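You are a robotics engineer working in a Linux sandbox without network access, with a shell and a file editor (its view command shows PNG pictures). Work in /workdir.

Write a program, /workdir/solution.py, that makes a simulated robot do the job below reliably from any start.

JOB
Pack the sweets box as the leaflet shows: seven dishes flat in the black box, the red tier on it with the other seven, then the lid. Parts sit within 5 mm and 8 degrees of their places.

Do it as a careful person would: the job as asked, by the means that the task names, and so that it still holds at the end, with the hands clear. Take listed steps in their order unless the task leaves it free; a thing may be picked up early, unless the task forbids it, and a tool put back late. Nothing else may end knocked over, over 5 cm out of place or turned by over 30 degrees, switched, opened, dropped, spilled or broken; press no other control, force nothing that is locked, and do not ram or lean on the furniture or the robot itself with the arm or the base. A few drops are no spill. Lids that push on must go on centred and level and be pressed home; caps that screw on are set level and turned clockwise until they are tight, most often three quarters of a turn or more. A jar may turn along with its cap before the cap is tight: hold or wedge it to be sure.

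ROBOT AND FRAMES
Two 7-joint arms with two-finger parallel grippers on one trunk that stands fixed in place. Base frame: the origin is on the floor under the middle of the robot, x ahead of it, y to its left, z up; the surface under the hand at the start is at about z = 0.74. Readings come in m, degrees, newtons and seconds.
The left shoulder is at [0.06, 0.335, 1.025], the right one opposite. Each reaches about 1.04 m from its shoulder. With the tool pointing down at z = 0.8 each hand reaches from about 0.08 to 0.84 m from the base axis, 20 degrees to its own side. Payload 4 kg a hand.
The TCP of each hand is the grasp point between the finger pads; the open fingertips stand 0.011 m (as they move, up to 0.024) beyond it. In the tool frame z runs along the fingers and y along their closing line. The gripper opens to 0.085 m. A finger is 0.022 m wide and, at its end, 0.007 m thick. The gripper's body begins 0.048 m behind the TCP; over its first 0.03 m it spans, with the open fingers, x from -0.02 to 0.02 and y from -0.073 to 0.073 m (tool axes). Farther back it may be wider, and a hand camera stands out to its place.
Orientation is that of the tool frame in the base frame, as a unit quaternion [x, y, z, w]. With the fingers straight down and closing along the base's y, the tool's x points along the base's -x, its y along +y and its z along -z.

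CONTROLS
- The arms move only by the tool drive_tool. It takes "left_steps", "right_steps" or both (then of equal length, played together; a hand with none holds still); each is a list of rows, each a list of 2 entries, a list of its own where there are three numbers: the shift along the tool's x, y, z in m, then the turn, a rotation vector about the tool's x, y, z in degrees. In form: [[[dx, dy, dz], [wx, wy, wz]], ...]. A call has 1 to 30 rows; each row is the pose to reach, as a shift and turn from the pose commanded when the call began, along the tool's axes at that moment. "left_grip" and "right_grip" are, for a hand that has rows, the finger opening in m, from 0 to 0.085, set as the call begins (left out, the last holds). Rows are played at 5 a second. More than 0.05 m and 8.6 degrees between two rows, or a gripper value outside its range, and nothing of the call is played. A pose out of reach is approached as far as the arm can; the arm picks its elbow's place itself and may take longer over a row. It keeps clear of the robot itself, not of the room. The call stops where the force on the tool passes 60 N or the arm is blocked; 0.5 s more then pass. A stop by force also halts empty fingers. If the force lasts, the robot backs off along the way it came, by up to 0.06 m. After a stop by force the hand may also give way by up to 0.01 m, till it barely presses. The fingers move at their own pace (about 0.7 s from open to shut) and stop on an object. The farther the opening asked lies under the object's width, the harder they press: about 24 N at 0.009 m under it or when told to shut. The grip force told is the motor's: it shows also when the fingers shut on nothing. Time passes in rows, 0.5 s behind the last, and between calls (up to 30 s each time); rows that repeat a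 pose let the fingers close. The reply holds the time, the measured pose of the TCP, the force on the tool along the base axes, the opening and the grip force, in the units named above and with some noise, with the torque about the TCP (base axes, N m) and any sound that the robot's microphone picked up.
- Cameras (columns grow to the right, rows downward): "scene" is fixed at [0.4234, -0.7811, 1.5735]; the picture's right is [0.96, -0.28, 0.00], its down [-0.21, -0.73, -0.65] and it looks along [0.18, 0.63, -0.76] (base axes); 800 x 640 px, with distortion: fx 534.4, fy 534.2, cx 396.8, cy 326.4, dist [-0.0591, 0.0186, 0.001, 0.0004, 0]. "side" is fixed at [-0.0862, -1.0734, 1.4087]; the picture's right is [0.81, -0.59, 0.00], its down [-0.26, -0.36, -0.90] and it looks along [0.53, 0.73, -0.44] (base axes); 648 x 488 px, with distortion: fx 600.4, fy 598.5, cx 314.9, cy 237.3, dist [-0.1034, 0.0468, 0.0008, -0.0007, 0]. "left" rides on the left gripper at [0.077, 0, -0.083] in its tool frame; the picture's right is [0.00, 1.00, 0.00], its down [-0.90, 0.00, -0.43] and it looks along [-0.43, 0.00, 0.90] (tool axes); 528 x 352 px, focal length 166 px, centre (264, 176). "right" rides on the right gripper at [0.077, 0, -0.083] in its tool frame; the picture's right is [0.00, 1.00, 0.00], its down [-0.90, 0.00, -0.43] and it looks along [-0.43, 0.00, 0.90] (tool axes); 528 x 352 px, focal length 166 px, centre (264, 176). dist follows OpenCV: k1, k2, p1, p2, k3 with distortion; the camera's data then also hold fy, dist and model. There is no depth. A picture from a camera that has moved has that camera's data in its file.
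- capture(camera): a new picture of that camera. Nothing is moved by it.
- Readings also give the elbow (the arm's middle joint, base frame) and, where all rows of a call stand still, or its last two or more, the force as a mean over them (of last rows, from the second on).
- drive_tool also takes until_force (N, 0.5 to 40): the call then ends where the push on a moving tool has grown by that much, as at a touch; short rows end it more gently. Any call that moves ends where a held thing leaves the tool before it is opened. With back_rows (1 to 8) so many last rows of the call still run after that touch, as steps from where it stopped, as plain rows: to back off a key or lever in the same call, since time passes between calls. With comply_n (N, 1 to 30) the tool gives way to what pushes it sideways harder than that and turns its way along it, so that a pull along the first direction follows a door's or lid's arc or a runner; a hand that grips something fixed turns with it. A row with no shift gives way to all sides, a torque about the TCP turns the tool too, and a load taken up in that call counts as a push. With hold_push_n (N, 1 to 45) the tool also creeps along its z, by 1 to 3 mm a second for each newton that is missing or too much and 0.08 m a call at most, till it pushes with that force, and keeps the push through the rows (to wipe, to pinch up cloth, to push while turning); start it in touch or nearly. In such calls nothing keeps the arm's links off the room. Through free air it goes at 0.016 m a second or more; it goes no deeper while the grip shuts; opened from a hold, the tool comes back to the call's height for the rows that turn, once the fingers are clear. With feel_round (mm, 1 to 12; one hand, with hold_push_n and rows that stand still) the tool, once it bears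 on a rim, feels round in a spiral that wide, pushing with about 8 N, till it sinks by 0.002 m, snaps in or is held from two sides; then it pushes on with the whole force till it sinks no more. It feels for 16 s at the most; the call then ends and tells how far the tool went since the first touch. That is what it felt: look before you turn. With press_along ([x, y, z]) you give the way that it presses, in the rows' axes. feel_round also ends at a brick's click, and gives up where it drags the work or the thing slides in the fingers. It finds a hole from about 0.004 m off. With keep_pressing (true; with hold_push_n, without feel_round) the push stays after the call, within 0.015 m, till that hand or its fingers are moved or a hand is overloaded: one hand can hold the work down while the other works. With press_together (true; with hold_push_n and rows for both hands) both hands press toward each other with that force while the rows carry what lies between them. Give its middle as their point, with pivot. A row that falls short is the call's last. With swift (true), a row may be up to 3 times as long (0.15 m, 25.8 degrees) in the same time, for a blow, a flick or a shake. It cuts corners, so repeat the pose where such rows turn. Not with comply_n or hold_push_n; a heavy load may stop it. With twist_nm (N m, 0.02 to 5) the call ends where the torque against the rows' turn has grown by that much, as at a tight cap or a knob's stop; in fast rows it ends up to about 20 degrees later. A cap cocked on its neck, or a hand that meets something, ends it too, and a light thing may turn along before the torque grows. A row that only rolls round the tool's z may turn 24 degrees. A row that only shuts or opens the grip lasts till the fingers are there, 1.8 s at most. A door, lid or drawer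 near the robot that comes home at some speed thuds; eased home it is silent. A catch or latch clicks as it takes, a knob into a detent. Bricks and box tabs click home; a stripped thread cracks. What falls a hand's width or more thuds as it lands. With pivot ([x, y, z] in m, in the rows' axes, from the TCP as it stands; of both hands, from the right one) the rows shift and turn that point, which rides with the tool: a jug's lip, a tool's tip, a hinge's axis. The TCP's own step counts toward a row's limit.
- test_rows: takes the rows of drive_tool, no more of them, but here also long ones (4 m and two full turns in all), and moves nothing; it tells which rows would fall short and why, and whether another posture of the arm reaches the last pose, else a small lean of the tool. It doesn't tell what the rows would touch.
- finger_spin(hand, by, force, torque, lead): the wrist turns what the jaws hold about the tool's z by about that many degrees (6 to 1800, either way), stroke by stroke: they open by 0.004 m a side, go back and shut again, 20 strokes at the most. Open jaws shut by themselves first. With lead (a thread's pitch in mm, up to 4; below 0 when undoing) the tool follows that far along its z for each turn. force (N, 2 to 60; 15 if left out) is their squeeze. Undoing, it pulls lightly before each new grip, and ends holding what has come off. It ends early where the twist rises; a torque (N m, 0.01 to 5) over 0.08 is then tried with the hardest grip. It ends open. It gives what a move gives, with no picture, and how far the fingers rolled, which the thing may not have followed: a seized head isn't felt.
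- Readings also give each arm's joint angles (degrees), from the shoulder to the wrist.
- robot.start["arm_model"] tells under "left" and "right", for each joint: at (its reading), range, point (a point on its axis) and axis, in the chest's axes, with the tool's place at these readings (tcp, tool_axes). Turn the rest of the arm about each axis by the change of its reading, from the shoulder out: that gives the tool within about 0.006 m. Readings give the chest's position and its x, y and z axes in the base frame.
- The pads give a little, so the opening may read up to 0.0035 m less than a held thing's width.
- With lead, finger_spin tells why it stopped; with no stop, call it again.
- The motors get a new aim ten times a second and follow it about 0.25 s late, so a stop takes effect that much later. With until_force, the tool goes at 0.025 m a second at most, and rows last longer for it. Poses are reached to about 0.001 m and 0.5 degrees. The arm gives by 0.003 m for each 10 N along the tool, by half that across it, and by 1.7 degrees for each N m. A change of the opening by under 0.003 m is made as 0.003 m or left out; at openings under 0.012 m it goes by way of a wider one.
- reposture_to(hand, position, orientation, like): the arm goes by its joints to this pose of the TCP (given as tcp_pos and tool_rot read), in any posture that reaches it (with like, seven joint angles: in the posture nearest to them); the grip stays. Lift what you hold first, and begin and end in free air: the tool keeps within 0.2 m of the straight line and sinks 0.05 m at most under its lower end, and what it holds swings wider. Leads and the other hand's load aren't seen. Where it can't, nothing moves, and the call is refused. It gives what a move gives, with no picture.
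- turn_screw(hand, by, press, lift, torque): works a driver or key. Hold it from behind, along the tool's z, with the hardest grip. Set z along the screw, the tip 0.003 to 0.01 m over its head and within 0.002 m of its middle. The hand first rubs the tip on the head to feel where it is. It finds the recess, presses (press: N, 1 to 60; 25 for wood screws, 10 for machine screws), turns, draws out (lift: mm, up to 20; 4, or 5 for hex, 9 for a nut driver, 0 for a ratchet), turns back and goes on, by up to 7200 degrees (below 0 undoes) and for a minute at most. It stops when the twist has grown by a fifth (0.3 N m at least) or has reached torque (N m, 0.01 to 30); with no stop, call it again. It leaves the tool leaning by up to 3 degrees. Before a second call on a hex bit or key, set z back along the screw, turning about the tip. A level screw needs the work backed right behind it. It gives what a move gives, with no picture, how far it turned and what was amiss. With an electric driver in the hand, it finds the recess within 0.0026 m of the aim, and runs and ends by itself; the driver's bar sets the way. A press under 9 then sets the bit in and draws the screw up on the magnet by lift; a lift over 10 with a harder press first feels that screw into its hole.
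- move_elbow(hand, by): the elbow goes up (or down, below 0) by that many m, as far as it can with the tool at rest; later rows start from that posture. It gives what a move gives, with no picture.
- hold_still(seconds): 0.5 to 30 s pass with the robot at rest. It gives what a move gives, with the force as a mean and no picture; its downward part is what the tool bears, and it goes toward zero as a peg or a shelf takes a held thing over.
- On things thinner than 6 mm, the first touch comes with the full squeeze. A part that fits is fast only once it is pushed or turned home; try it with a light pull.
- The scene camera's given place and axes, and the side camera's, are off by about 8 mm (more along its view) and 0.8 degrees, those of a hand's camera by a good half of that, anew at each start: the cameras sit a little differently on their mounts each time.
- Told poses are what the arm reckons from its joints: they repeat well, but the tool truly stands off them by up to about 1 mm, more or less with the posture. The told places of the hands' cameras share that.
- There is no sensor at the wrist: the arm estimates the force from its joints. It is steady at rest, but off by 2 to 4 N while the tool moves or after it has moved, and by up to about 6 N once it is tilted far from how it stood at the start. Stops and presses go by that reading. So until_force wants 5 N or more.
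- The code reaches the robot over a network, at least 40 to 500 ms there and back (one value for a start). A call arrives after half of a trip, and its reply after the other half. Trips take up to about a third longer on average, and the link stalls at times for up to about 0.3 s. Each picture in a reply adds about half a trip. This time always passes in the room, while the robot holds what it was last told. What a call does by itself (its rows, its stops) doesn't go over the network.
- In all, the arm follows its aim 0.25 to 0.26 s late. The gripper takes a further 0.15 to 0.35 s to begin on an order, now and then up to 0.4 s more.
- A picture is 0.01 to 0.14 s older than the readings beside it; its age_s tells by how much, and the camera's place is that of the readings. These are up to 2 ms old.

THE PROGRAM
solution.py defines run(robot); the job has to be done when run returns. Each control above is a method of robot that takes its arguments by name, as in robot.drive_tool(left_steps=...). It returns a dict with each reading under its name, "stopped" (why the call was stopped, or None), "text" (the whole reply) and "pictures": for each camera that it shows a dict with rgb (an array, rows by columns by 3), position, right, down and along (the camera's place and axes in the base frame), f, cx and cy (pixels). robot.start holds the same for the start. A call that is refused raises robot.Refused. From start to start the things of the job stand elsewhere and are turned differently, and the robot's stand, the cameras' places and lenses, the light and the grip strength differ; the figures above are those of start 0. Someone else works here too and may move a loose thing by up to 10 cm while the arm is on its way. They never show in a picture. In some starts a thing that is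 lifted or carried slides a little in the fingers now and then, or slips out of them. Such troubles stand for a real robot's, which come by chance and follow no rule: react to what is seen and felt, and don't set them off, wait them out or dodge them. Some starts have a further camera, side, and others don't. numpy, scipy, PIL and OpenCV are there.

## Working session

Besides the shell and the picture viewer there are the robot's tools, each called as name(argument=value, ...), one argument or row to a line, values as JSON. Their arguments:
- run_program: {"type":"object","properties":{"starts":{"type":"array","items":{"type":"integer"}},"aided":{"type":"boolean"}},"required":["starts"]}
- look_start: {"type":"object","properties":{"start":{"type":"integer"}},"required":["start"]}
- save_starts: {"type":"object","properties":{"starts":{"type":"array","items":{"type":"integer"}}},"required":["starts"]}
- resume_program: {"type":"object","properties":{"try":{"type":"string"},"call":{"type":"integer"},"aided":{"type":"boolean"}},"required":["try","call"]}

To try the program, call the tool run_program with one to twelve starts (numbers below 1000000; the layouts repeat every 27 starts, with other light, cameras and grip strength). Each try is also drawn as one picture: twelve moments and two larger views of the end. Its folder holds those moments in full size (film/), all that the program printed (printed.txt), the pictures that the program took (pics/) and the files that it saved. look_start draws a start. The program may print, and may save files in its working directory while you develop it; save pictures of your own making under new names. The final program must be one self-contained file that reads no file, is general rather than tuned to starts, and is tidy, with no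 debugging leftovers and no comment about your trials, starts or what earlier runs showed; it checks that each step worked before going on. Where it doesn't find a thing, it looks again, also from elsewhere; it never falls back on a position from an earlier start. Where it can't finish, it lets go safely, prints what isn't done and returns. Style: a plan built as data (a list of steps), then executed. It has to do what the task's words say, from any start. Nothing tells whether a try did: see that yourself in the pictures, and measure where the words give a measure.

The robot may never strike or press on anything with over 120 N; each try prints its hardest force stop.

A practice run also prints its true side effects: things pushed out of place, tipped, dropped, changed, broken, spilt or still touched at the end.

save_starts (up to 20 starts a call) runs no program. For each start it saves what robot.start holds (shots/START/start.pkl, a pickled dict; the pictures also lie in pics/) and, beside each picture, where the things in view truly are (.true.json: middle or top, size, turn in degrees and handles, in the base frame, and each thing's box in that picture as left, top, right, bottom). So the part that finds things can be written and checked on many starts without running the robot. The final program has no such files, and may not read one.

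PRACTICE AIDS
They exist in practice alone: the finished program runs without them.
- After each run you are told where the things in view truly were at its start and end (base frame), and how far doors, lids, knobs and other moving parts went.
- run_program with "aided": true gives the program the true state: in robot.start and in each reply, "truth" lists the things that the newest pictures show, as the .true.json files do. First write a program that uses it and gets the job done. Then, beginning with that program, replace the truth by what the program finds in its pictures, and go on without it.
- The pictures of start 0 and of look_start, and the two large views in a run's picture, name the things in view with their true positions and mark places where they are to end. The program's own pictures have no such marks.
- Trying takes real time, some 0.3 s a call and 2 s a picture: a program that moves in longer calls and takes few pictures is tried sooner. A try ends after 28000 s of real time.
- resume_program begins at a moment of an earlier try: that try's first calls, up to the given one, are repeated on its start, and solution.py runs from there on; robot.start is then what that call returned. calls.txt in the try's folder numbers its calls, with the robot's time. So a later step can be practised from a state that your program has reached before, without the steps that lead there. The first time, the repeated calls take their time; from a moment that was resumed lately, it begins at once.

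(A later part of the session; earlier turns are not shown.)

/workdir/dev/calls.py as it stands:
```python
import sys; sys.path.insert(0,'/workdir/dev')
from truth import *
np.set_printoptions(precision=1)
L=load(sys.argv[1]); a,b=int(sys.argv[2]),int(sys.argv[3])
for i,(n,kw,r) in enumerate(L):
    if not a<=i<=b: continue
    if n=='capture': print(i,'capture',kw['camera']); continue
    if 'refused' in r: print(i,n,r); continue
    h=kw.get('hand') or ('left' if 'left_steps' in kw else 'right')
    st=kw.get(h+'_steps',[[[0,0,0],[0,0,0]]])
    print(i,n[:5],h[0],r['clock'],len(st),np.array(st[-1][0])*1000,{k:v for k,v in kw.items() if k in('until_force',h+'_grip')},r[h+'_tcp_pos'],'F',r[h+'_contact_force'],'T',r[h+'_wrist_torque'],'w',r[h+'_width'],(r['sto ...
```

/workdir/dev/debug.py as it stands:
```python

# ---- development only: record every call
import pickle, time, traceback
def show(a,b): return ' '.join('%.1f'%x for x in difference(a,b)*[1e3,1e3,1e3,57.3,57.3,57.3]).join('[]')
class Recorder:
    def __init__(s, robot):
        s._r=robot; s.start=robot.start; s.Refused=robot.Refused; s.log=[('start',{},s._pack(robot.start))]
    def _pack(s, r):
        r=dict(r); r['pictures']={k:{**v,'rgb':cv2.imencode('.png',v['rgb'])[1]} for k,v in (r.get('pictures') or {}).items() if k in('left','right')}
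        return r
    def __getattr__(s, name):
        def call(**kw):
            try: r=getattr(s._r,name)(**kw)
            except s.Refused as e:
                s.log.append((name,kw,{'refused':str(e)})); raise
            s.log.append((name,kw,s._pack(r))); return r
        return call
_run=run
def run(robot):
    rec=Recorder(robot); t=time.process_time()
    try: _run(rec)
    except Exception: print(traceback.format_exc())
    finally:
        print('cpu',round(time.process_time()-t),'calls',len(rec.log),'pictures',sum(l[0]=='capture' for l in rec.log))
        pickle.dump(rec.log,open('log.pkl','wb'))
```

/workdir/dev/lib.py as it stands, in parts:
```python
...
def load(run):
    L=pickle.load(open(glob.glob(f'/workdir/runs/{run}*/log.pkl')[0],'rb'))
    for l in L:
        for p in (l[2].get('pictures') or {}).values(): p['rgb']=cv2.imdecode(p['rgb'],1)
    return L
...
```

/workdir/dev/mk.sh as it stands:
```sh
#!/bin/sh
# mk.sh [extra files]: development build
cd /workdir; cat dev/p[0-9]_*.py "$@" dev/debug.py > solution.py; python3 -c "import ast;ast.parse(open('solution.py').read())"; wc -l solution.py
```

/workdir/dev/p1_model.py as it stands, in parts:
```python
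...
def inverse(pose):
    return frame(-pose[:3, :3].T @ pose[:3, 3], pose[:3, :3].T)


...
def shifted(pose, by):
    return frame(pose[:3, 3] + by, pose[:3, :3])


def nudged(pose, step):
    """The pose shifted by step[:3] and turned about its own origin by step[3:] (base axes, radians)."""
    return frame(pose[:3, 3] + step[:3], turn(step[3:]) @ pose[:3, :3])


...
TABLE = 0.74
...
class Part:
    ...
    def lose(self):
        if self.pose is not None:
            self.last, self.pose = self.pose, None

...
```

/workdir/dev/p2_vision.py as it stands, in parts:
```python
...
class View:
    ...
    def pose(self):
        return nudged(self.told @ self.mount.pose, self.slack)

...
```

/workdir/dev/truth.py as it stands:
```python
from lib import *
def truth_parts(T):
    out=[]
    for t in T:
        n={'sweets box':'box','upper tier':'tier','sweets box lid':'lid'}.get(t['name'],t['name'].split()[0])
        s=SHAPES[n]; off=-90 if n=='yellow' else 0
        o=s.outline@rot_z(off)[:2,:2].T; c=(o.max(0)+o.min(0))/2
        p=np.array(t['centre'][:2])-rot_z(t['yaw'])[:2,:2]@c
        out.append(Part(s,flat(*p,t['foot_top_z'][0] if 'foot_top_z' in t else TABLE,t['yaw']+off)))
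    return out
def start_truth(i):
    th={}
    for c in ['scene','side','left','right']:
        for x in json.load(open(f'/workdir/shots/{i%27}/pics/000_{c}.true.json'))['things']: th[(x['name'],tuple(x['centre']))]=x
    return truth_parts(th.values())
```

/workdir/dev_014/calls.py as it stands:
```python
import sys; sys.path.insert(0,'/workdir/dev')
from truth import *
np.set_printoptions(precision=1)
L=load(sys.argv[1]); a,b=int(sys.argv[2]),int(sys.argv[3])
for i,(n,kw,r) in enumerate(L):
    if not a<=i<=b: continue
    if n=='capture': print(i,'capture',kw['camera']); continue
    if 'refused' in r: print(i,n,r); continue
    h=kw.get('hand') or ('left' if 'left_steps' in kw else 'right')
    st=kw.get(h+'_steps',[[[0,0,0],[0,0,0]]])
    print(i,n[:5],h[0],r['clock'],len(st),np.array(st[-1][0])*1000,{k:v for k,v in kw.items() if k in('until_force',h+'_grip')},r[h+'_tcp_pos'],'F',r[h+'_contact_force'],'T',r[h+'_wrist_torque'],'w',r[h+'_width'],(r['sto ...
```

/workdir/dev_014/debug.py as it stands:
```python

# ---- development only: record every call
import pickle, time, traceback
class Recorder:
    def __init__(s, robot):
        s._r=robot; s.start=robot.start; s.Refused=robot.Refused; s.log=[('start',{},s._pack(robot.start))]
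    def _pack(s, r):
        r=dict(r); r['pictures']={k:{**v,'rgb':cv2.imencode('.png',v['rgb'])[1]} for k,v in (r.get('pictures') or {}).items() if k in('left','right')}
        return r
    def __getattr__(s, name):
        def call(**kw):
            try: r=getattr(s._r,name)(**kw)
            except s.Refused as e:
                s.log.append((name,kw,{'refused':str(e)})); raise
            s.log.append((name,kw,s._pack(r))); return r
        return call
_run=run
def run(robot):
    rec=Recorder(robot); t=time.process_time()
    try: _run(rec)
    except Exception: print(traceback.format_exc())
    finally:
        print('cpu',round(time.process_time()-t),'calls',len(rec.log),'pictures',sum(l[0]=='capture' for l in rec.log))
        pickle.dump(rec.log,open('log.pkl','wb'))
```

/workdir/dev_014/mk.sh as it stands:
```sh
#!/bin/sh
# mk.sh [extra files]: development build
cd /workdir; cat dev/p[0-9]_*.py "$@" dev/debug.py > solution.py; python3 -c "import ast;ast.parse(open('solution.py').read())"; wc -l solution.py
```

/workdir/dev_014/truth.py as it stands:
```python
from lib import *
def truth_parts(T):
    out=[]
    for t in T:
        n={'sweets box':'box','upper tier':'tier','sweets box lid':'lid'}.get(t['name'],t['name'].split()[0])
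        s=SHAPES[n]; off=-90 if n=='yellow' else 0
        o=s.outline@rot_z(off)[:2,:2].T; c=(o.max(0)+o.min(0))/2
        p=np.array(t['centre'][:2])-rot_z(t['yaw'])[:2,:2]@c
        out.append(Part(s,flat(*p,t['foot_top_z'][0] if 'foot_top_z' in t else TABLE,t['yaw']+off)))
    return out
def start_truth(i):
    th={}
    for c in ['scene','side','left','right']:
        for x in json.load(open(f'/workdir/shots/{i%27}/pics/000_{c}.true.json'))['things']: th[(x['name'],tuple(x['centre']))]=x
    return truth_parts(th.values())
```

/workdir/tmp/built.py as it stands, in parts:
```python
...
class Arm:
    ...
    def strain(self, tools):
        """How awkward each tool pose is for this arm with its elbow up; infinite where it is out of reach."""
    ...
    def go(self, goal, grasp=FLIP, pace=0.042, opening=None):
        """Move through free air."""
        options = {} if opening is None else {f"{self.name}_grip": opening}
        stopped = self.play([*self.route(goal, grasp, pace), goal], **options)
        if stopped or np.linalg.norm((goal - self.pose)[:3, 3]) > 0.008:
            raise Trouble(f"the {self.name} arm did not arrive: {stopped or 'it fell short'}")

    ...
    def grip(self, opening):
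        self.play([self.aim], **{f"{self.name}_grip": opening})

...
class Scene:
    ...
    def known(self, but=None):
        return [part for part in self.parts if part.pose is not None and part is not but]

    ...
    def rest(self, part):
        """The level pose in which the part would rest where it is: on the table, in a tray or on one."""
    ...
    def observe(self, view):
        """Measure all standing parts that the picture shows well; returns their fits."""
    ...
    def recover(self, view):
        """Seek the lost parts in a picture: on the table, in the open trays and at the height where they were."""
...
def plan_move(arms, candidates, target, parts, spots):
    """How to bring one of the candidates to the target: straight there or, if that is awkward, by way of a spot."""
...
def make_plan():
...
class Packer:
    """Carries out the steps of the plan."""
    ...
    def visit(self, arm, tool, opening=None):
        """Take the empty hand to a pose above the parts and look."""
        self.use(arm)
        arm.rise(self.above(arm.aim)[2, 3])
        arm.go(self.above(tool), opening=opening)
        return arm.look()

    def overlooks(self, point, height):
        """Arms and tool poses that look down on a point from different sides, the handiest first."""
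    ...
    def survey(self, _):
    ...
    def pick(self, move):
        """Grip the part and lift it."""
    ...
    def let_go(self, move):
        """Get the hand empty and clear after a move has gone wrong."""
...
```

```bash
cd /workdir && cat > tmp/slips.py <<'E'
import sys; sys.path.insert(0,'/workdir/dev')
from truth import *
np.set_printoptions(precision=3)
for run in sys.argv[1:]:
    try: L=load(run)
    except Exception as e: print(run,'no log'); continue
    grips=0; tg=None
    for i,(n,kw,r) in enumerate(L):
        if n!='drive_tool' or 'refused' in r: continue
        h='left' if 'left_steps' in kw else 'right'
        if kw.get(h+'_grip')==0: grips+=1; tg=r['clock']; zg=r[h+'_tcp_pos']; ig=i
        if r['stopped'] and 'left the tool' in r['stopped']:
            print(run,'call',i,'grip#',grips,'calls since',i-ig,'t since grip %.1f'%(r['clock']-tg),'clock',r['clock'],'moved',np.round((np.array(r[h+'_tcp_pos'])-zg)*1000),r['stopped'][:18],'of',len(kw[h+'_steps']), [l for l in r['text'].split('\n') if 'sound' in l])
    T=[r.get('truth') for n,kw,r in L if r.get('truth')]
    odd={}
    for t in T:
        for x in t:
            if x.get('tilt',0)>8 and 'dish' in x['name']: odd[x['name']]=x
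    for x in odd.values(): print('    ',x)
E
python3 tmp/slips.py 012_start2 013_start2 014_start2 016_start2 016_start4 016_start6; python3 dev/calls.py 016_start6 202 212; python3 dev/calls.py 016_start2 146 168
```

```text
014_start2 call 39 grip# 1 calls since 1 t since grip 2.0 clock 153.9 moved [ 0.  0. 73.] stopped in row 8 ( of 9 []
014_start2 call 365 grip# 15 calls since 1 t since grip 1.5 clock 817.2 moved [-0. -1. 44.] stopped in row 5 ( of 14 []
014_start2 call 405 grip# 18 calls since 1 t since grip 2.9 clock 899.5 moved [  0.   0. 117.] stopped in row 12  of 14 []
016_start2 call 164 grip# 10 calls since 2 t since grip 5.5 clock 409.2 moved [ 49. 119. 128.] stopped in row 7 ( of 12 []
     {'name': 'purple longan dish', 'centre': [0.525, -0.06, 0.761], 'size': [0.06, 0.084, 0.044], 'yaw': 126.0, 'tilt': 143, 'foot_top_z': [0.717, 0.805]}
016_start4 call 150 grip# 9 calls since 1 t since grip 1.7 clock 379.5 moved [ 1.  0. 47.] stopped in row 6 ( of 14 []
016_start4 call 215 grip# 14 calls since 1 t since grip 3.7 clock 544.4 moved [  1.  -0. 129.] stopped in row 14  of 14 []
     {'name': 'pink peanut dish', 'centre': [0.606, -0.457, 0.773], 'size': [0.081, 0.044, 0.044], 'yaw': 116.0, 'tilt': 12, 'foot_top_z': [0.742, 0.804]}
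016_start6 call 207 grip# 13 calls since 1 t since grip 3.0 clock 563.2 moved [  0.   0. 116.] stopped in row 12  of 14 []
     {'name': 'pink peanut dish', 'centre': [0.557, -0.315, 0.762], 'size': [0.081, 0.044, 0.044], 'yaw': 163.0, 'tilt': 90, 'foot_top_z': [0.74, 0.784]}
202 drive r 550.5 20 [  8.6 353.8  -0.4] {'right_grip': 0.0288} [0.5753, -0.3277, 0.902] F [0.2, 0.3, -0.8] T [-0.11, 0.11, 0.14] w 0.0287  
203 capture right
204 drive r 552.5 3 [-0.4 -0.1 -0. ] {'right_grip': 0.0288} [0.5752, -0.3275, 0.9022] F [0.2, 0.3, -0.8] T [-0.11, 0.12, 0.14] w 0.0287  
205 drive r 558.8 27 [-15.    0.1 106.1] {'until_force': 7} [0.5751, -0.3272, 0.7944] F [-1.0, -0.2, -0.6] T [0.03, -0.13, 0.22] w 0.0287  
206 drive r 560.2 1 [0. 0. 0.] {'right_grip': 0} [0.5753, -0.3272, 0.7948] F [-1.1, -0.2, -0.2] T [0.01, -0.15, 0.22] w 0.0147  
207 drive r 563.2 14 [  17.9   -0.2 -128.1] {} [0.5758, -0.327, 0.9104] F [-1.4, 1.4, -1.7] T [-0.15, -0.32, -0.02] w 0.0 stopped in row 12 (right hand): the held thing left the tool; the commanded pose is now th 
208 drive r 564.7 1 [0. 0. 0.] {'right_grip': 0.0288} [0.5758, -0.3271, 0.9107] F [-0.6, 1.6, -1.9] T [-0.17, -0.21, -0.14] w 0.0287  
209 drive r 569.0 17 [-3.5 44.9  8.4] {'right_grip': 0.02} [0.5308, -0.3296, 0.9017] F [0.9, 0.9, -0.7] T [-0.18, -0.01, 0.04] w 0.0199  
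210 capture right
211 drive r 574.4 18 [45. 45.  0.] {'right_grip': 0.02} [0.5761, -0.3748, 0.9021] F [-0.4, 1.1, -1.5] T [-0.12, -0.12, 0.17] w 0.0199  
212 capture right
146 drive l 367.7 6 [ -0.1   0.  -73.9] {} [0.5658, 0.052, 0.9899] F [-1.6, -0.4, -0.1] T [0.08, -0.26, 0.05] w 0.0148  
147 repos l 373.0 1 [0 0 0] {} [0.3197, 0.5201, 1.0503] F [-2.2, -0.5, -1.2] T [0.06, -0.26, 0.04] w 0.0148  
148 drive r 376.7 15 [ -37.2 -372.5  148.5] {'right_grip': 0.0288} [0.5053, -0.1934, 0.903] F [1.2, 0.6, -1.2] T [-0.08, 0.22, -0.01] w 0.0292  
149 capture right
150 drive r 378.3 3 [0.6 1.2 0.4] {'right_grip': 0.0288} [0.5059, -0.1945, 0.9032] F [0.7, 1.2, -0.9] T [-0.16, 0.15, -0.01] w 0.0292  
151 drive r 384.5 28 [ -0.1   0.5 108.3] {'until_force': 7} [0.5066, -0.1957, 0.7943] F [0.5, 0.3, 0.3] T [0.05, 0.15, 0.27] w 0.0292  
152 drive r 385.8 1 [0. 0. 0.] {'right_grip': 0} [0.5065, -0.1957, 0.7944] F [0.6, 0.4, 0.3] T [0.05, 0.16, 0.28] w 0.0  
153 drive r 387.2 1 [0. 0. 0.] {'right_grip': 0.0288} [0.5065, -0.1957, 0.7944] F [0.5, 0.3, 0.3] T [0.07, 0.14, 0.27] w 0.0288  
154 drive r 389.7 9 [  -0.1   -0.1 -107.4] {} [0.5065, -0.195, 0.9022] F [0.4, -1.0, -0.8] T [0.24, 0.06, -0.01] w 0.0288  
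155 drive r 391.1 3 [-0.3  0.   0.2] {'right_grip': 0.0288} [0.5064, -0.195, 0.9019] F [0.4, -1.2, -0.8] T [0.27, 0.07, 0.02] w 0.0288  
156 capture right
157 drive r 392.5 1 [0. 0. 0.] {'right_grip': 0.0288} [0.5064, -0.195, 0.902] F [0.4, -1.1, -1.0] T [0.26, 0.07, -0.01] w 0.0288  
158 drive r 394.7 5 [-40.5 -66.6   0.2] {'right_grip': 0.0288} [0.4559, -0.135, 0.9011] F [0.0, -1.5, -0.4] T [0.34, 0.05, -0.08] w 0.0288  
159 capture right
160 drive r 396.3 3 [ 0.6  0.2 -0.1] {'right_grip': 0.0288} [0.4562, -0.1352, 0.901] F [0.0, -1.5, -0.6] T [0.33, 0.03, -0.09] w 0.0288  
161 drive r 402.4 27 [  0.1   0.  108. ] {'until_force': 7} [0.4571, -0.1354, 0.7936] F [0.0, -0.9, 1.1] T [0.2, 0.04, 0.12] w 0.0288  
162 drive r 403.7 1 [0. 0. 0.] {'right_grip': 0} [0.4572, -0.1354, 0.7937] F [-0.2, -1.0, 1.4] T [0.23, -0.02, 0.11] w 0.0148  
163 drive r 407.1 14 [  -0.    -0.  -128.9] {} [0.4565, -0.1353, 0.9225] F [-0.1, -1.9, -1.5] T [0.25, -0.14, -0.11] w 0.0148  
164 drive r 409.2 12 [ 105.9 -168.2    0. ] {} [0.506, -0.0166, 0.922] F [-0.5, -2.0, -0.6] T [0.3, -0.13, -0.07] w 0.0 stopped in row 7 (right hand): the held thing left the tool; the commanded pose is now the 
165 drive r 410.5 1 [0. 0. 0.] {'right_grip': 0.0288} [0.5057, -0.0163, 0.9225] F [-0.3, -1.7, -1.5] T [0.37, -0.03, 0.01] w 0.0288  
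166 drive r 412.4 6 [ 90.9 -35.3   5.7] {} [0.5509, 0.0703, 0.9155] F [-1.1, -2.2, -1.1] T [0.37, -0.08, 0.0] w 0.0288  
167 capture right
168 drive r 414.9 7 [-127.2   52.8   14. ] {'right_grip': 0.02} [0.4671, -0.0393, 0.9021] F [0.7, -2.6, 0.1] T [0.5, 0.35, -0.08] w 0.02  
```

```bash
cd /workdir && cp -r dev dev_016 && python3 -m pip list 2>/dev/null | head -30; python3 - <<'E'
import json
th={}
for c in ['scene','side']:
    for x in json.load(open(f'/workdir/shots/0/pics/000_{c}.true.json'))['things']: th[x['name']]=x
for x in th.values(): print(x)
E
cat > dev/x_drop.py <<'E'


def run(robot):
    plan=make_plan(); P=Packer(robot,plan); sc=P.scene
    P.survey(None)
    rng=np.random.default_rng(int(abs(sc.box.pose[0,3])*1e6))
    cases=[]
    def snap():
        ix=lambda p: None if p is None else sc.parts.index(p)
        return [(p.name,None if p.pose is None else p.pose.copy(),ix(p.tray)) for p in sc.parts]
    def drop(step):
        tray=getattr(sc,step.tray)
        cand=[p for p in sc.known() if p.name==step.kind and p.tray is None]
        if not cand: return
        move=plan_move({a:0.7*(a is not P.arm) for a in P.arms},cand,sc.rest(tray)@step.place,sc.parts,P.spots)
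        arm,part=move.arm,move.part
        try: P.pick(move)
        except Trouble as t:
            print('pick',t); P.let_go(move); return
        share=rng.choice([0,0,rng.uniform(0.1,0.9)])
        goal=shifted(arm.aim,np.r_[share*(move.target-part.pose)[:2,3],0.03])
        for _ in range(20):
            a=rng.uniform(0,6.28); g=nudged(goal,np.r_[0,0,0,np.radians(rng.uniform(30,55))*np.array([np.cos(a),np.sin(a),0])])
            if arm.strain(g)<5 and g[2,0]>-0.4 and g[2,2]<-0.6: goal=g; break
        try: arm.go(goal)
        except Trouble as t: print('tilt',t,arm.joints)
        part.pose=arm.pose@inverse(move.grasp); part.lose(); sc.held=None
        arm.grip(0.03); arm.grip(0.02)
        calls=[]; tools=[]; t=None
        def look(a,tool):
            v=P.visit(a,tool,0.02); calls.append(len(robot.log)-1); tools.append((a.name,a.pose,a.width)); sc.observe(v); return v
        for a,tool in P.overlooks(np.r_[part.last[:2,3],TABLE],0.15)[:3]: v=look(a,tool)
        twins=[p.pose[:2,3] for p in sc.known() if p.name==part.name]
        T=[x for k in calls for x in robot.log[k][2].get('truth') or [] if x['name'].startswith(part.name) and all(np.linalg.norm(q-x['centre'][:2])>0.03 for q in twins)]
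        c=np.array(T[-1]['centre']) if T else np.r_[part.last[:2,3],TABLE+0.02]
        for a,tool in P.overlooks(c,0.08)[:3]: v=look(a,tool)
        print(part.name,'share',round(share,2),T and (T[-1]['tilt'],T[-1]['centre']),np.round(part.last[:3,3],3),calls)
        cases.append(dict(part=sc.parts.index(part),last=part.last,calls=calls,tools=tools,parts=snap(),truth=T and T[-1]))
        sc.recover(v); print('   upright found',part.pose is not None)
    def attempt(f,s):
        try: f(s)
        except Trouble as t: print(s,t)
    for k in (1,3,4,5,6): attempt(drop,plan[k])
    if not any(np.abs(c['last'][:2,3]-sc.box.pose[:2,3]).max()<0.12 for c in cases): attempt(P.put,plan[9])
    for k in (10,11,14,16): attempt(drop,plan[k])
    pickle.dump(dict(cases=cases,mounts={a.name:a.mount.pose for a in P.arms}),open('cases.pkl','wb'))
E
sh dev/mk.sh dev/x_drop.py
```

```text
{'name': 'sweets box', 'centre': [0.572, -0.074, 0.769], 'size': [0.183, 0.183, 0.058], 'yaw': -90.0, 'tilt': 0, 'foot_top_z': [0.74, 0.798], 'box': [236, 222, 351, 298]}
{'name': 'upper tier', 'centre': [0.823, 0.083, 0.772], 'size': [0.183, 0.183, 0.064], 'yaw': -87.0, 'tilt': 0, 'foot_top_z': [0.74, 0.804], 'box': [290, 179, 388, 237]}
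{'name': 'sweets box lid', 'centre': [0.859, -0.14, 0.759], 'size': [0.183, 0.183, 0.038], 'yaw': -97.0, 'tilt': 0, 'foot_top_z': [0.74, 0.778], 'box': [354, 220, 458, 267]}
{'name': 'red red date dish', 'centre': [0.478, 0.2, 0.762], 'size': [0.163, 0.081, 0.044], 'yaw': 97.0, 'tilt': 0, 'foot_top_z': [0.74, 0.784], 'box': [170, 221, 215, 250]}
{'name': 'green pumpkin seed dish', 'centre': [0.656, 0.096, 0.762], 'size': [0.081, 0.081, 0.044], 'yaw': 12.0, 'tilt': 0, 'foot_top_z': [0.74, 0.784], 'box': [282, 214, 304, 228]}
{'name': 'blue dried plum dish', 'centre': [0.527, 0.066, 0.762], 'size': [0.12, 0.041, 0.044], 'yaw': -1.0, 'tilt': 0, 'foot_top_z': [0.74, 0.784], 'box': [225, 231, 263, 259]}
{'name': 'white lotus seed dish', 'centre': [0.602, 0.238, 0.762], 'size': [0.079, 0.079, 0.044], 'yaw': -30.0, 'tilt': 0, 'foot_top_z': [0.74, 0.784], 'box': [222, 203, 252, 224]}
{'name': 'yellow candied ginger dish', 'centre': [0.704, 0.361, 0.762], 'size': [0.078, 0.039, 0.044], 'yaw': 8.0, 'tilt': 0, 'foot_top_z': [0.74, 0.784], 'box': [239, 182, 261, 201]}
{'name': 'teal melon seed dish', 'centre': [0.709, -0.462, 0.762], 'size': [0.06, 0.084, 0.044], 'yaw': 18.0, 'tilt': 0, 'foot_top_z': [0.74, 0.784], 'box': [443, 302, 491, 335]}
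{'name': 'purple longan dish', 'centre': [0.621, -0.338, 0.762], 'size': [0.06, 0.084, 0.044], 'yaw': 30.0, 'tilt': 0, 'foot_top_z': [0.74, 0.784], 'box': [363, 293, 409, 325]}
{'name': 'pink peanut dish', 'centre': [0.676, -0.222, 0.762], 'size': [0.081, 0.044, 0.044], 'yaw': 18.0, 'tilt': 0, 'foot_top_z': [0.74, 0.784], 'box': [352, 261, 384, 288]}
1636 solution.py
```

run_program(
  starts=[0,1,5,7,8,9],
  aided=true,
)

```text
start 0: the program ran to its end; ended at 517 s after 187 calls; force stops 0; side effects: none; picture: runs/017_start0/film.png
truly, at the start (base frame, m): sweets box middle [0.572, -0.074, 0.769], turned -90.0 degrees; upper tier middle [0.823, 0.083, 0.772], turned -87.0 degrees; sweets box lid middle [0.859, -0.14, 0.759], turned -97.0 degrees; red red date dish middle [0.522, 0.374, 0.762], turned 175.0 degrees; red red date dish middle [0.478, 0.2, 0.762], turned 97.0 degrees; green pumpkin seed dish middle [0.656, 0.096, 0.762], turned 12.0 degrees; blue dried plum dish middle [0.527, 0.066, 0.762], turned -1.0 degrees; white lotus seed dish middle [0.602, 0.238, 0.762], turned -30.0 degrees; yellow candied ginger dish middle [0.768, 0.27, 0.762], turned -159.0 degrees; yellow candied ginger dish middle [0.704, 0.361, 0.762], turned 8.0 degrees; teal melon seed dish middle [0.516, -0.28, 0.762], turned -164.0 degrees; teal melon seed dish middle [0.709, -0.462, 0.762], turned 18.0 degrees; purple longan dish middle [0.731, -0.329, 0.762], turned 93.0 degrees; purple longan dish middle [0.621, -0.338, 0.762], turned 30.0 degrees; pink peanut dish middle [0.578, -0.532, 0.762], turned -98.0 degrees; pink peanut dish middle [0.676, -0.222, 0.762], turned 18.0 degrees
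truly, at the end (base frame, m): sweets box middle [0.572, -0.074, 0.769], turned -90.0 degrees; upper tier middle [0.823, 0.083, 0.772], turned -87.0 degrees; sweets box lid middle [0.859, -0.14, 0.759], turned -97.0 degrees; red red date dish middle [0.489, 0.361, 0.762], turned -175.0 degrees; red red date dish middle [0.478, 0.2, 0.762], turned 97.0 degrees; green pumpkin seed dish middle [0.603, 0.111, 0.762], turned 27.0 degrees; blue dried plum dish middle [0.58, -0.073, 0.768], turned 5.0 degrees; white lotus seed dish middle [0.626, 0.248, 0.762], turned 165.0 degrees; yellow candied ginger dish middle [0.775, 0.472, 0.762], turned 94.0 degrees; yellow candied ginger dish middle [0.702, 0.361, 0.762], turned 8.0 degrees; teal melon seed dish middle [0.516, -0.28, 0.762], turned -164.0 degrees; teal melon seed dish middle [0.736, -0.44, 0.762], turned 12.0 degrees; purple longan dish middle [0.744, -0.259, 0.762], turned 89.0 degrees; purple longan dish middle [0.621, -0.338, 0.762], turned 30.0 degrees; pink peanut dish middle [0.578, -0.532, 0.762], turned -98.0 degrees; pink peanut dish middle [0.676, -0.222, 0.762], turned 18.0 degrees
   pick off [0.2 -0.4 -0.5 -0.0 0.0 -0.1]
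red share 0.0 (0, [0.489, 0.361, 0.762]) [0.493 0.343 0.859] [44, 46, 49, 51, 53, 55]
   upright found True
   pick off [-0.9 0.4 -0.3 0.0 0.0 -0.0]
green share 0.0 (28, [0.606, 0.118, 0.777]) [0.698 0.104 0.859] [66, 68, 71, 73, 75, 78]
   upright found False
   pick off [1.5 0.9 0.1 -0.0 0.0 -0.3]
blue share 0.55 (0, [0.58, -0.073, 0.768]) [ 0.541 -0.033  0.867] [89, 91, 94, 96, 98, 101]
   upright found True
   pick off [-0.8 -0.3 0.3 0.0 0.0 -0.1]
yellow share 0.0 (0, [0.775, 0.472, 0.762]) [0.784 0.243 0.86 ] [112, 114]
   upright found True
   pick off [-0.2 -1.3 -0.7 0.0 0.0 -0.3]
white share 0.0 (180, [0.626, 0.248, 0.762]) [0.645 0.247 0.867] [125, 127, 130, 132, 134, 137]
   upright found False
   pick off [-0.8 0.5 -0.2 -0.0 -0.0 -0.0]
purple share 0.0 (0, [0.744, -0.259, 0.762]) [ 0.763 -0.355  0.856] [150, 152, 154, 157]
   upright found True
   pick off [0.0 0.9 0.3 -0.1 0.0 -0.1]
teal share 0.0 (0, [0.736, -0.44, 0.762]) [ 0.736 -0.441  0.86 ] [168, 170, 173, 175, 177, 180]
   upright found True
put the pink dish into the tier no way to move the pink part
   pick off [-1.2 1.3 -0.9 0.1 0.1 0.0]
pick the fingers do not hold the orange part
cpu 51 calls 188 pictures 58

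start 1: the program ran to its end; ended at 595 s after 244 calls; force stops 0; side effects: sweets orange0 was dropped, not set down; sweets purple0 was dropped, not set down; sweets teal1 was dropped, not set down; sweets pink1 was dropped, not set down; sweets white0 was dropped, not set down; sweets green0 was dropped, not set down; picture: runs/017_start1/film.png
truly, at the start (base frame, m): sweets box middle [0.576, -0.021, 0.769], turned -85.0 degrees; upper tier middle [0.84, 0.108, 0.772], turned -90.0 degrees; sweets box lid middle [0.837, -0.121, 0.759], turned -90.0 degrees; red red date dish middle [0.555, 0.45, 0.762], turned -165.0 degrees; red red date dish middle [0.506, 0.282, 0.762], turned 90.0 degrees; green pumpkin seed dish middle [0.68, 0.179, 0.762], turned 15.0 degrees; blue dried plum dish middle [0.552, 0.142, 0.762], turned -9.0 degrees; white lotus seed dish middle [0.646, 0.317, 0.762], turned 129.0 degrees; yellow candied ginger dish middle [0.821, 0.457, 0.762], turned 74.0 degrees; yellow candied ginger dish middle [0.787, 0.312, 0.762], turned -32.0 degrees; teal melon seed dish middle [0.491, -0.379, 0.762], turned -154.0 degrees; teal melon seed dish middle [0.682, -0.188, 0.762], turned -5.0 degrees; purple longan dish middle [0.639, -0.307, 0.762], turned -88.0 degrees; purple longan dish middle [0.769, -0.434, 0.762], turned -50.0 degrees; pink peanut dish middle [0.845, -0.277, 0.762], turned -38.0 degrees; pink peanut dish middle [0.507, -0.192, 0.762], turned 33.0 degrees
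truly, at the end (base frame, m): sweets box middle [0.576, -0.021, 0.769], turned -85.0 degrees; upper tier middle [0.576, -0.022, 0.824], turned -85.0 degrees; sweets box lid middle [0.837, -0.121, 0.759], turned -90.0 degrees; red red date dish middle [0.574, 0.396, 0.762], turned -163.0 degrees; red red date dish middle [0.506, 0.282, 0.762], turned 89.0 degrees; green pumpkin seed dish middle [0.699, 0.173, 0.741], turned 104.0 degrees; blue dried plum dish middle [0.471, 0.152, 0.762], turned 57.0 degrees; white lotus seed dish middle [0.663, 0.244, 0.762], turned -126.0 degrees; yellow candied ginger dish middle [0.801, 0.491, 0.759], turned -122.0 degrees; yellow candied ginger dish middle [0.787, 0.312, 0.762], turned -32.0 degrees; teal melon seed dish middle [0.489, -0.379, 0.762], turned -153.0 degrees; teal melon seed dish middle [0.616, -0.163, 0.762], turned 81.0 degrees; purple longan dish middle [0.747, -0.397, 0.764], turned 1.0 degrees; purple longan dish middle [0.776, -0.444, 0.762], turned -56.0 degrees; pink peanut dish middle [0.845, -0.277, 0.762], turned -38.0 degrees; pink peanut dish middle [0.505, -0.296, 0.762], turned -48.0 degrees
   found pink call 45 False
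   pick off [19.3 -54.7 0.3 -0.0 0.0 1.5]
pick the red part has been moved
   pick off [0.1 -0.4 -0.2 0.0 0.0 0.2]
green share 0.0 (90, [0.699, 0.173, 0.741]) [0.688 0.213 0.865] [58, 60, 63, 65, 67, 70]
   upright found False
   pick off [1.2 -0.0 0.1 0.0 0.1 0.0]
blue share 0.0 (0, [0.471, 0.152, 0.762]) [0.525 0.125 0.858] [82, 84, 87, 89, 91, 94]
   upright found True
   pick off [-0.2 0.4 0.2 -0.0 -0.0 0.3]
yellow share 0.0 (90, [0.801, 0.491, 0.759]) [0.844 0.425 0.86 ] [106, 108]
   upright found False
   pick off [0.1 -1.2 -0.5 0.0 0.0 -0.2]
white share 0.33 (143, [0.663, 0.244, 0.762]) [0.631 0.15  0.866] [119, 121, 124, 126, 128, 131]
   upright found False
put on the tier left True 2.2 tilt 21 call 132
   pick off [-0.5 -0.6 -0.6 0.1 -0.1 0.2]
      gauge 0.66 109 [1.0 -0.1 -0.2 0.2 -0.0 0.0] 0.68 115 [0.7 0.3 0.5 0.8 -0.1 0.3]
   target off [-0.2 0.8 -0.1 -0.2 0.0 -0.1] 0.81 163 [0.27 0.22 0.09]
   down True [-0.1 -0.3 4.9 -0.3 0.1 -0.1] call 142
   pressed [0.1 -0.4 4.8 -0.1 -0.3 -0.0] [-2.1, 0.8, 5.3]
      gauge 0.76 698 [-0.2 -0.8 0.3 -0.0 -0.0 0.2] 0.76 698 [-0.2 -0.8 0.3 -0.0 -0.0 0.2]
   after [-0.2 -0.8 0.3 -0.0 -0.0 0.2]
   pick off [-0.2 -0.3 -0.3 -0.0 -0.0 0.2]
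purple share 0.0 (158, [0.747, -0.397, 0.764]) [ 0.663 -0.318  0.906] [163, 165, 168, 170, 172, 175]
   upright found False
   pick off [0.2 -1.3 -0.4 0.0 0.0 -0.2]
teal share 0.0 (0, [0.616, -0.163, 0.762]) [ 0.701 -0.21   0.906] [186, 188, 191, 193, 195, 198]
   upright found True
   pick off [1.1 -0.0 0.3 0.0 0.1 -0.1]
pink share 0.0 (90, [0.505, -0.296, 0.762]) [ 0.509 -0.165  0.906] [209, 211, 214, 216, 218, 221]
   upright found False
   pick off [0.4 1.4 -0.3 -0.0 -0.0 -0.0]
orange share 0.13 [] [ 0.54  -0.468  0.907] [232, 234, 237, 239, 241, 244]
   upright found True
cpu 66 calls 245 pictures 78

start 5: the program ran to its end; ended at 518 s after 202 calls; force stops 0; side effects: none; picture: runs/017_start5/film.png
truly, at the start (base frame, m): sweets box middle [0.561, -0.086, 0.769], turned -91.0 degrees; upper tier middle [0.812, 0.036, 0.772], turned -84.0 degrees; sweets box lid middle [0.824, -0.214, 0.759], turned -9.0 degrees; red red date dish middle [0.494, 0.344, 0.762], turned 164.0 degrees; red red date dish middle [0.469, 0.166, 0.762], turned 92.0 degrees; green pumpkin seed dish middle [0.65, 0.082, 0.762], turned 9.0 degrees; blue dried plum dish middle [0.479, 0.052, 0.762], turned 5.0 degrees; white lotus seed dish middle [0.847, 0.202, 0.762], turned 92.0 degrees; yellow candied ginger dish middle [0.555, 0.127, 0.762], turned -2.0 degrees; yellow candied ginger dish middle [0.783, 0.324, 0.762], turned 52.0 degrees; teal melon seed dish middle [0.484, -0.511, 0.762], turned -94.0 degrees; teal melon seed dish middle [0.666, -0.278, 0.762], turned 1.0 degrees; purple longan dish middle [0.706, -0.408, 0.762], turned -98.0 degrees; purple longan dish middle [0.466, -0.256, 0.762], turned -86.0 degrees; pink peanut dish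 middle [0.572, -0.59, 0.762], turned -161.0 degrees; pink peanut dish middle [0.568, -0.243, 0.762], turned 46.0 degrees
truly, at the end (base frame, m): sweets box middle [0.56, -0.086, 0.769], turned -91.0 degrees; upper tier middle [0.813, 0.035, 0.772], turned -84.0 degrees; sweets box lid middle [0.824, -0.214, 0.759], turned -9.0 degrees; red red date dish middle [0.501, 0.368, 0.781], turned 170.0 degrees; red red date dish middle [0.469, 0.166, 0.762], turned 92.0 degrees; green pumpkin seed dish middle [0.637, 0.136, 0.762], turned 7.0 degrees; blue dried plum dish middle [0.502, 0.057, 0.762], turned 32.0 degrees; white lotus seed dish middle [0.867, -0.011, 0.787], turned 39.0 degrees; yellow candied ginger dish middle [0.505, -0.122, 0.768], turned -72.0 degrees; yellow candied ginger dish middle [0.783, 0.324, 0.762], turned 52.0 degrees; teal melon seed dish middle [0.482, -0.518, 0.762], turned -92.0 degrees; teal melon seed dish middle [0.65, -0.293, 0.762], turned 35.0 degrees; purple longan dish middle [0.706, -0.408, 0.762], turned -98.0 degrees; purple longan dish middle [0.447, -0.255, 0.763], turned 156.0 degrees; pink peanut dish middle [0.572, -0.59, 0.762], turned -161.0 degrees; pink peanut dish middle [0.568, -0.243, 0.762], turned 46.0 degrees
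   pick off [0.2 0.1 -1.1 -0.0 0.1 0.0]
red share 0.0 (90, [0.501, 0.368, 0.781]) [0.498 0.359 0.852] [44, 46, 49, 51, 53, 56]
   upright found False
   pick off [-14.3 54.8 -0.2 -0.0 0.0 -2.8]
pick the green part has been moved
   pick off [0.0 1.4 -0.9 -0.0 0.1 0.1]
blue share 0.0 (0, [0.502, 0.057, 0.762]) [0.511 0.075 0.864] [70, 72, 75, 77, 79, 82]
   upright found True
   pick off [0.1 0.0 0.1 -0.1 0.0 0.3]
yellow share 0.49 (0, [0.505, -0.122, 0.768]) [ 0.613 -0.015  0.86 ] [95, 97, 100, 102, 104, 107]
   upright found True
   pick off [-1.1 -0.2 -1.6 -0.0 -0.0 0.0]
white share 0.34 (51, [0.867, -0.011, 0.787]) [0.733 0.061 0.855] [120, 124, 126, 130]
   upright found False
   pick off [-0.5 1.4 0.5 -0.0 0.1 0.1]
purple share 0.0 (141, [0.447, -0.255, 0.763]) [ 0.465 -0.254  0.846] [141, 145, 147, 149, 151, 153]
   upright found False
   pick off [-0.9 0.2 -0.1 -0.0 0.0 0.2]
teal share 0.0 (0, [0.65, -0.293, 0.762]) [ 0.64  -0.305  0.858] [166, 170, 172, 174, 176, 179]
   upright found True
put the pink dish into the tier no way to move the pink part
   pick off [1.4 1.4 0.6 -0.0 0.2 0.0]
orange share 0.0 [] [ 0.508 -0.43   0.86 ] [190, 192, 195, 197, 199, 202]
   upright found True
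cpu 51 calls 203 pictures 62

start 7: the program ran to its end; ended at 534 s after 217 calls; force stops 0; side effects: none; picture: runs/017_start7/film.png
truly, at the start (base frame, m): sweets box middle [0.586, -0.049, 0.769], turned -80.0 degrees; upper tier middle [0.851, 0.051, 0.772], turned -96.0 degrees; sweets box lid middle [0.82, -0.187, 0.759], turned -89.0 degrees; red red date dish middle [0.545, 0.473, 0.762], turned 165.0 degrees; red red date dish middle [0.489, 0.274, 0.762], turned 82.0 degrees; green pumpkin seed dish middle [0.665, 0.191, 0.762], turned -5.0 degrees; blue dried plum dish middle [0.527, 0.139, 0.762], turned 8.0 degrees; white lotus seed dish middle [0.827, 0.328, 0.762], turned 21.0 degrees; yellow candied ginger dish middle [0.833, 0.21, 0.762], turned 80.0 degrees; yellow candied ginger dish middle [0.591, 0.35, 0.762], turned 119.0 degrees; teal melon seed dish middle [0.485, -0.548, 0.762], turned -27.0 degrees; teal melon seed dish middle [0.694, -0.528, 0.762], turned -121.0 degrees; purple longan dish middle [0.62, -0.407, 0.762], turned 0.0 degrees; purple longan dish middle [0.49, -0.235, 0.762], turned -8.0 degrees; pink peanut dish middle [0.759, -0.328, 0.762], turned 165.0 degrees; pink peanut dish middle [0.635, -0.227, 0.762], turned 26.0 degrees
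truly, at the end (base frame, m): sweets box middle [0.586, -0.049, 0.769], turned -80.0 degrees; upper tier middle [0.851, 0.051, 0.772], turned -96.0 degrees; sweets box lid middle [0.82, -0.187, 0.759], turned -89.0 degrees; red red date dish middle [0.546, 0.451, 0.762], turned 167.0 degrees; red red date dish middle [0.489, 0.274, 0.762], turned 82.0 degrees; green pumpkin seed dish middle [0.651, 0.181, 0.741], turned -25.0 degrees; blue dried plum dish middle [0.476, 0.05, 0.762], turned 18.0 degrees; white lotus seed dish middle [0.833, 0.352, 0.762], turned 31.0 degrees; yellow candied ginger dish middle [0.793, 0.192, 0.755], turned -56.0 degrees; yellow candied ginger dish middle [0.591, 0.35, 0.762], turned 119.0 degrees; teal melon seed dish middle [0.523, -0.634, 0.762], turned -28.0 degrees; teal melon seed dish middle [0.694, -0.528, 0.762], turned -121.0 degrees; purple longan dish middle [0.62, -0.407, 0.762], turned 0.0 degrees; purple longan dish middle [0.49, -0.235, 0.762], turned -8.0 degrees; pink peanut dish middle [0.76, -0.328, 0.762], turned 165.0 degrees; pink peanut dish middle [0.685, -0.372, 0.762], turned -6.0 degrees
   found teal call 53 False
   found orange call 57 False
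   pick off [0.0 -0.5 -0.3 0.0 0.1 0.1]
red share 0.0 (0, [0.546, 0.451, 0.762]) [0.547 0.432 0.855] [69, 71, 74, 76, 78, 81]
   upright found True
   pick off [-0.6 0.9 -0.1 -0.0 0.0 0.0]
green share 0.15 (90, [0.651, 0.181, 0.741]) [0.688 0.157 0.863] [92, 94, 97, 99, 101, 104]
   upright found False
   pick off [1.3 0.6 0.2 0.0 0.1 0.0]
blue share 0.45 (0, [0.476, 0.05, 0.762]) [0.519 0.018 0.864] [116, 118, 121, 123, 125, 128]
   upright found True
   pick off [-0.5 -1.0 0.2 0.0 0.0 -0.9]
yellow share 0.0 (90, [0.793, 0.192, 0.755]) [0.865 0.233 0.862] [139, 141]
   upright found False
   pick off [-0.6 -0.8 -0.2 0.0 -0.0 0.2]
white share 0.0 (0, [0.833, 0.352, 0.762]) [0.852 0.349 0.86 ] [152, 154]
   upright found True
   pick off [4.6 -10.7 0.2 0.0 0.0 -55.7]
pick the purple part has been moved
   pick off [-0.7 0.0 0.1 0.0 0.0 -0.1]
pick the fingers do not hold the teal part
   pick off [-1.0 -0.4 -0.3 -0.0 -0.0 0.2]
pink share 0.45 (90, [0.685, -0.372, 0.762]) [ 0.69  -0.128  0.859] [179, 183, 185, 187, 189, 192]
   upright found False
   pick off [-0.3 -0.1 -0.3 -0.0 -0.0 -1.1]
orange share 0.53 [] [ 0.703 -0.125  0.859] [206, 210, 212, 214, 217]
   upright found False
cpu 57 calls 218 pictures 67

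start 8: the program ran to its end; ended at 646 s after 235 calls; force stops 0; side effects: sweets orange0 was dropped, not set down; sweets purple1 was dropped, not set down; sweets blue0 was dropped, not set down; sweets pink0 was dropped, not set down; sweets teal1 was dropped, not set down; picture: runs/017_start8/film.png
truly, at the start (base frame, m): sweets box middle [0.596, -0.02, 0.769], turned -177.0 degrees; upper tier middle [0.82, 0.091, 0.772], turned -88.0 degrees; sweets box lid middle [0.833, -0.122, 0.759], turned -93.0 degrees; red red date dish middle [0.592, 0.383, 0.762], turned 15.0 degrees; red red date dish middle [0.487, 0.26, 0.762], turned 87.0 degrees; green pumpkin seed dish middle [0.658, 0.146, 0.762], turned 4.0 degrees; blue dried plum dish middle [0.508, 0.141, 0.762], turned -12.0 degrees; white lotus seed dish middle [0.648, 0.259, 0.762], turned 1.0 degrees; yellow candied ginger dish middle [0.57, 0.218, 0.762], turned -6.0 degrees; yellow candied ginger dish middle [0.847, 0.292, 0.762], turned -20.0 degrees; teal melon seed dish middle [0.463, -0.439, 0.762], turned 14.0 degrees; teal melon seed dish middle [0.661, -0.19, 0.762], turned 14.0 degrees; purple longan dish middle [0.674, -0.452, 0.762], turned 176.0 degrees; purple longan dish middle [0.446, -0.202, 0.762], turned 75.0 degrees; pink peanut dish middle [0.767, -0.362, 0.762], turned 91.0 degrees; pink peanut dish middle [0.546, -0.192, 0.762], turned -93.0 degrees
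truly, at the end (base frame, m): sweets box middle [0.595, -0.02, 0.769], turned -177.0 degrees; upper tier middle [0.595, -0.02, 0.824], turned -87.0 degrees; sweets box lid middle [0.833, -0.122, 0.759], turned -93.0 degrees; red red date dish middle [0.618, 0.4, 0.762], turned 32.0 degrees; red red date dish middle [0.486, 0.262, 0.762], turned 86.0 degrees; green pumpkin seed dish middle [0.655, 0.186, 0.762], turned -35.0 degrees; blue dried plum dish middle [0.476, 0.144, 0.762], turned 64.0 degrees; white lotus seed dish middle [0.776, 0.325, 0.762], turned -176.0 degrees; yellow candied ginger dish middle [0.57, 0.218, 0.762], turned -6.0 degrees; yellow candied ginger dish middle [0.81, 0.237, 0.759], turned 115.0 degrees; teal melon seed dish middle [0.463, -0.439, 0.762], turned 14.0 degrees; teal melon seed dish middle [0.582, -0.253, 0.77], turned 154.0 degrees; purple longan dish middle [0.674, -0.452, 0.762], turned 176.0 degrees; purple longan dish middle [0.428, -0.11, 0.761], turned 100.0 degrees; pink peanut dish middle [0.821, -0.453, 0.762], turned -24.0 degrees; pink peanut dish middle [0.52, -0.182, 0.762], turned -92.0 degrees
   pick off [0.1 -0.6 -1.4 0.0 -0.1 0.2]
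red share 0.0 (0, [0.618, 0.4, 0.762]) [0.605 0.418 0.855] [43, 45, 48, 50, 52, 55]
   upright found True
   pick off [-0.5 0.2 -0.6 0.0 0.1 0.2]
green share 0.0 (0, [0.655, 0.186, 0.762]) [0.701 0.151 0.859] [66, 68, 71, 73, 75, 78]
   upright found True
   pick off [1.3 1.0 0.0 -0.0 0.2 -0.0]
blue share 0.0 (0, [0.476, 0.144, 0.762]) [0.497 0.104 0.865] [90, 92, 95, 97, 99, 102]
   upright found True
   pick off [-1.4 -0.0 -0.0 -0.1 0.1 0.3]
yellow share 0.0 (90, [0.771, 0.248, 0.759]) [0.864 0.308 0.857] [113, 115]
   upright found False
   pick off [0.2 -1.7 0.1 0.1 0.1 -0.0]
white share 0.0 (0, [0.776, 0.325, 0.762]) [0.627 0.227 0.862] [126, 128, 131, 133]
   upright found True
put on the tier left True 1.3 tilt 15 call 134
   pick off [0.9 0.7 -0.4 -0.1 0.0 0.0]
      gauge 0.66 115 [-0.5 -0.0 -2.1 -0.1 1.4 -0.3] 0.68 103 [-0.5 0.9 0.1 -0.0 1.2 -0.3]
   target off [-0.9 -0.1 -0.0 0.2 -1.4 0.3] 0.79 171 [0.16 0.25 0.08]
   down False [-0.2 0.2 0.8 -0.2 0.2 -0.1] call 144
      gauge 0.65 694 [-0.3 -0.3 0.2 -0.0 -0.0 0.2] 0.64 694 [-0.3 -0.3 0.3 -0.0 -0.0 0.2]
   after [-0.3 -0.3 0.2 -0.0 -0.0 0.2]
   pick off [0.9 1.5 0.1 -0.1 0.0 -0.0]
purple share 0.0 (143, [0.428, -0.11, 0.761]) [ 0.447 -0.203  0.898] [162, 164, 167, 169, 171, 174]
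   upright found False
   pick off [-0.2 -1.0 -0.9 0.0 0.0 0.3]
teal share 0.0 (90, [0.582, -0.253, 0.77]) [ 0.681 -0.225  0.915] [187, 189, 192, 194, 196, 199]
   upright found False
   pick off [-0.5 0.4 -0.1 -0.1 0.0 -0.1]
pink share 0.0 (90, [0.821, -0.453, 0.762]) [ 0.772 -0.327  0.914] [210, 212]
   upright found False
   pick off [0.4 0.7 0.1 -0.0 0.1 0.2]
orange share 0.0 [] [ 0.514 -0.343  0.909] [223, 225, 228, 230, 232, 235]
   upright found True
cpu 57 calls 236 pictures 72

start 9: the program ran to its end; ended at 568 s after 217 calls; force stops 0; side effects: none; picture: runs/017_start9/film.png
truly, at the start (base frame, m): sweets box middle [0.613, -0.113, 0.769], turned -84.0 degrees; upper tier middle [0.812, 0.025, 0.772], turned -84.0 degrees; sweets box lid middle [0.866, -0.192, 0.759], turned 10.0 degrees; red red date dish middle [0.509, 0.365, 0.762], turned -83.0 degrees; red red date dish middle [0.47, 0.17, 0.762], turned 97.0 degrees; green pumpkin seed dish middle [0.725, 0.306, 0.762], turned 79.0 degrees; blue dried plum dish middle [0.5, 0.034, 0.762], turned -16.0 degrees; white lotus seed dish middle [0.579, 0.213, 0.762], turned 41.0 degrees; yellow candied ginger dish middle [0.619, 0.072, 0.762], turned 165.0 degrees; yellow candied ginger dish middle [0.718, 0.181, 0.762], turned -54.0 degrees; teal melon seed dish middle [0.54, -0.505, 0.762], turned 168.0 degrees; teal melon seed dish middle [0.726, -0.26, 0.762], turned 0.0 degrees; purple longan dish middle [0.865, -0.378, 0.762], turned 153.0 degrees; purple longan dish middle [0.506, -0.304, 0.762], turned 10.0 degrees; pink peanut dish middle [0.699, -0.487, 0.762], turned -82.0 degrees; pink peanut dish middle [0.621, -0.264, 0.762], turned 4.0 degrees
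truly, at the end (base frame, m): sweets box middle [0.613, -0.112, 0.769], turned -83.0 degrees; upper tier middle [0.812, 0.025, 0.772], turned -84.0 degrees; sweets box lid middle [0.866, -0.192, 0.759], turned 10.0 degrees; red red date dish middle [0.509, 0.365, 0.762], turned -83.0 degrees; red red date dish middle [0.443, 0.201, 0.762], turned 111.0 degrees; green pumpkin seed dish middle [0.701, 0.271, 0.762], turned 47.0 degrees; blue dried plum dish middle [0.489, -0.024, 0.762], turned 74.0 degrees; white lotus seed dish middle [0.543, 0.038, 0.769], turned 105.0 degrees; yellow candied ginger dish middle [0.565, 0.108, 0.762], turned -170.0 degrees; yellow candied ginger dish middle [0.718, 0.181, 0.762], turned -54.0 degrees; teal melon seed dish middle [0.54, -0.505, 0.762], turned 168.0 degrees; teal melon seed dish middle [0.749, -0.412, 0.761], turned -43.0 degrees; purple longan dish middle [0.85, -0.396, 0.763], turned -74.0 degrees; purple longan dish middle [0.506, -0.304, 0.762], turned 10.0 degrees; pink peanut dish middle [0.693, -0.492, 0.762], turned -71.0 degrees; pink peanut dish middle [0.621, -0.264, 0.762], turned 4.0 degrees
   pick off [1.0 0.3 -0.8 -0.0 0.1 -0.1]
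red share 0.0 (0, [0.443, 0.201, 0.762]) [0.44  0.19  0.854] [46, 48, 51, 53, 55, 58]
   upright found True
   pick off [-0.4 -0.4 -0.1 -0.0 0.0 -0.2]
green share 0.0 (0, [0.701, 0.271, 0.762]) [0.732 0.285 0.852] [71, 73, 76, 78, 80, 83]
   upright found True
   pick off [-1.2 1.7 -0.5 -0.0 0.0 0.6]
blue share 0.55 (0, [0.489, -0.024, 0.762]) [ 0.514 -0.073  0.861] [95, 97, 100, 102, 104, 107]
   upright found True
   pick off [-0.4 -0.1 -0.0 0.0 0.0 -0.2]
yellow share 0.0 (0, [0.564, 0.095, 0.762]) [0.612 0.119 0.867] [120, 124, 126, 128, 130, 133]
   upright found True
   pick off [-0.6 -1.2 -0.8 0.0 -0.0 0.3]
white share 0.45 (90, [0.543, 0.038, 0.769]) [0.592 0.018 0.858] [144, 146, 149, 151, 153, 156]
   upright found False
   pick off [-1.2 0.9 -0.3 0.0 0.1 0.2]
purple share 0.0 (141, [0.85, -0.396, 0.763]) [ 0.867 -0.378  0.846] [169, 171]
   upright found False
   pick off [-0.9 0.2 -0.9 0.0 -0.0 -0.1]
teal share 0.0 (145, [0.716, -0.358, 0.761]) [ 0.726 -0.291  0.854] [182, 184, 187, 189, 191, 194]
   upright found False
put the pink dish into the tier no way to move the pink part
   pick off [0.5 -0.1 0.7 0.0 0.1 -0.1]
orange share 0.46 [] [ 0.703 -0.217  0.854] [205, 207, 210, 212, 214, 217]
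   upright found False
cpu 52 calls 218 pictures 66
```

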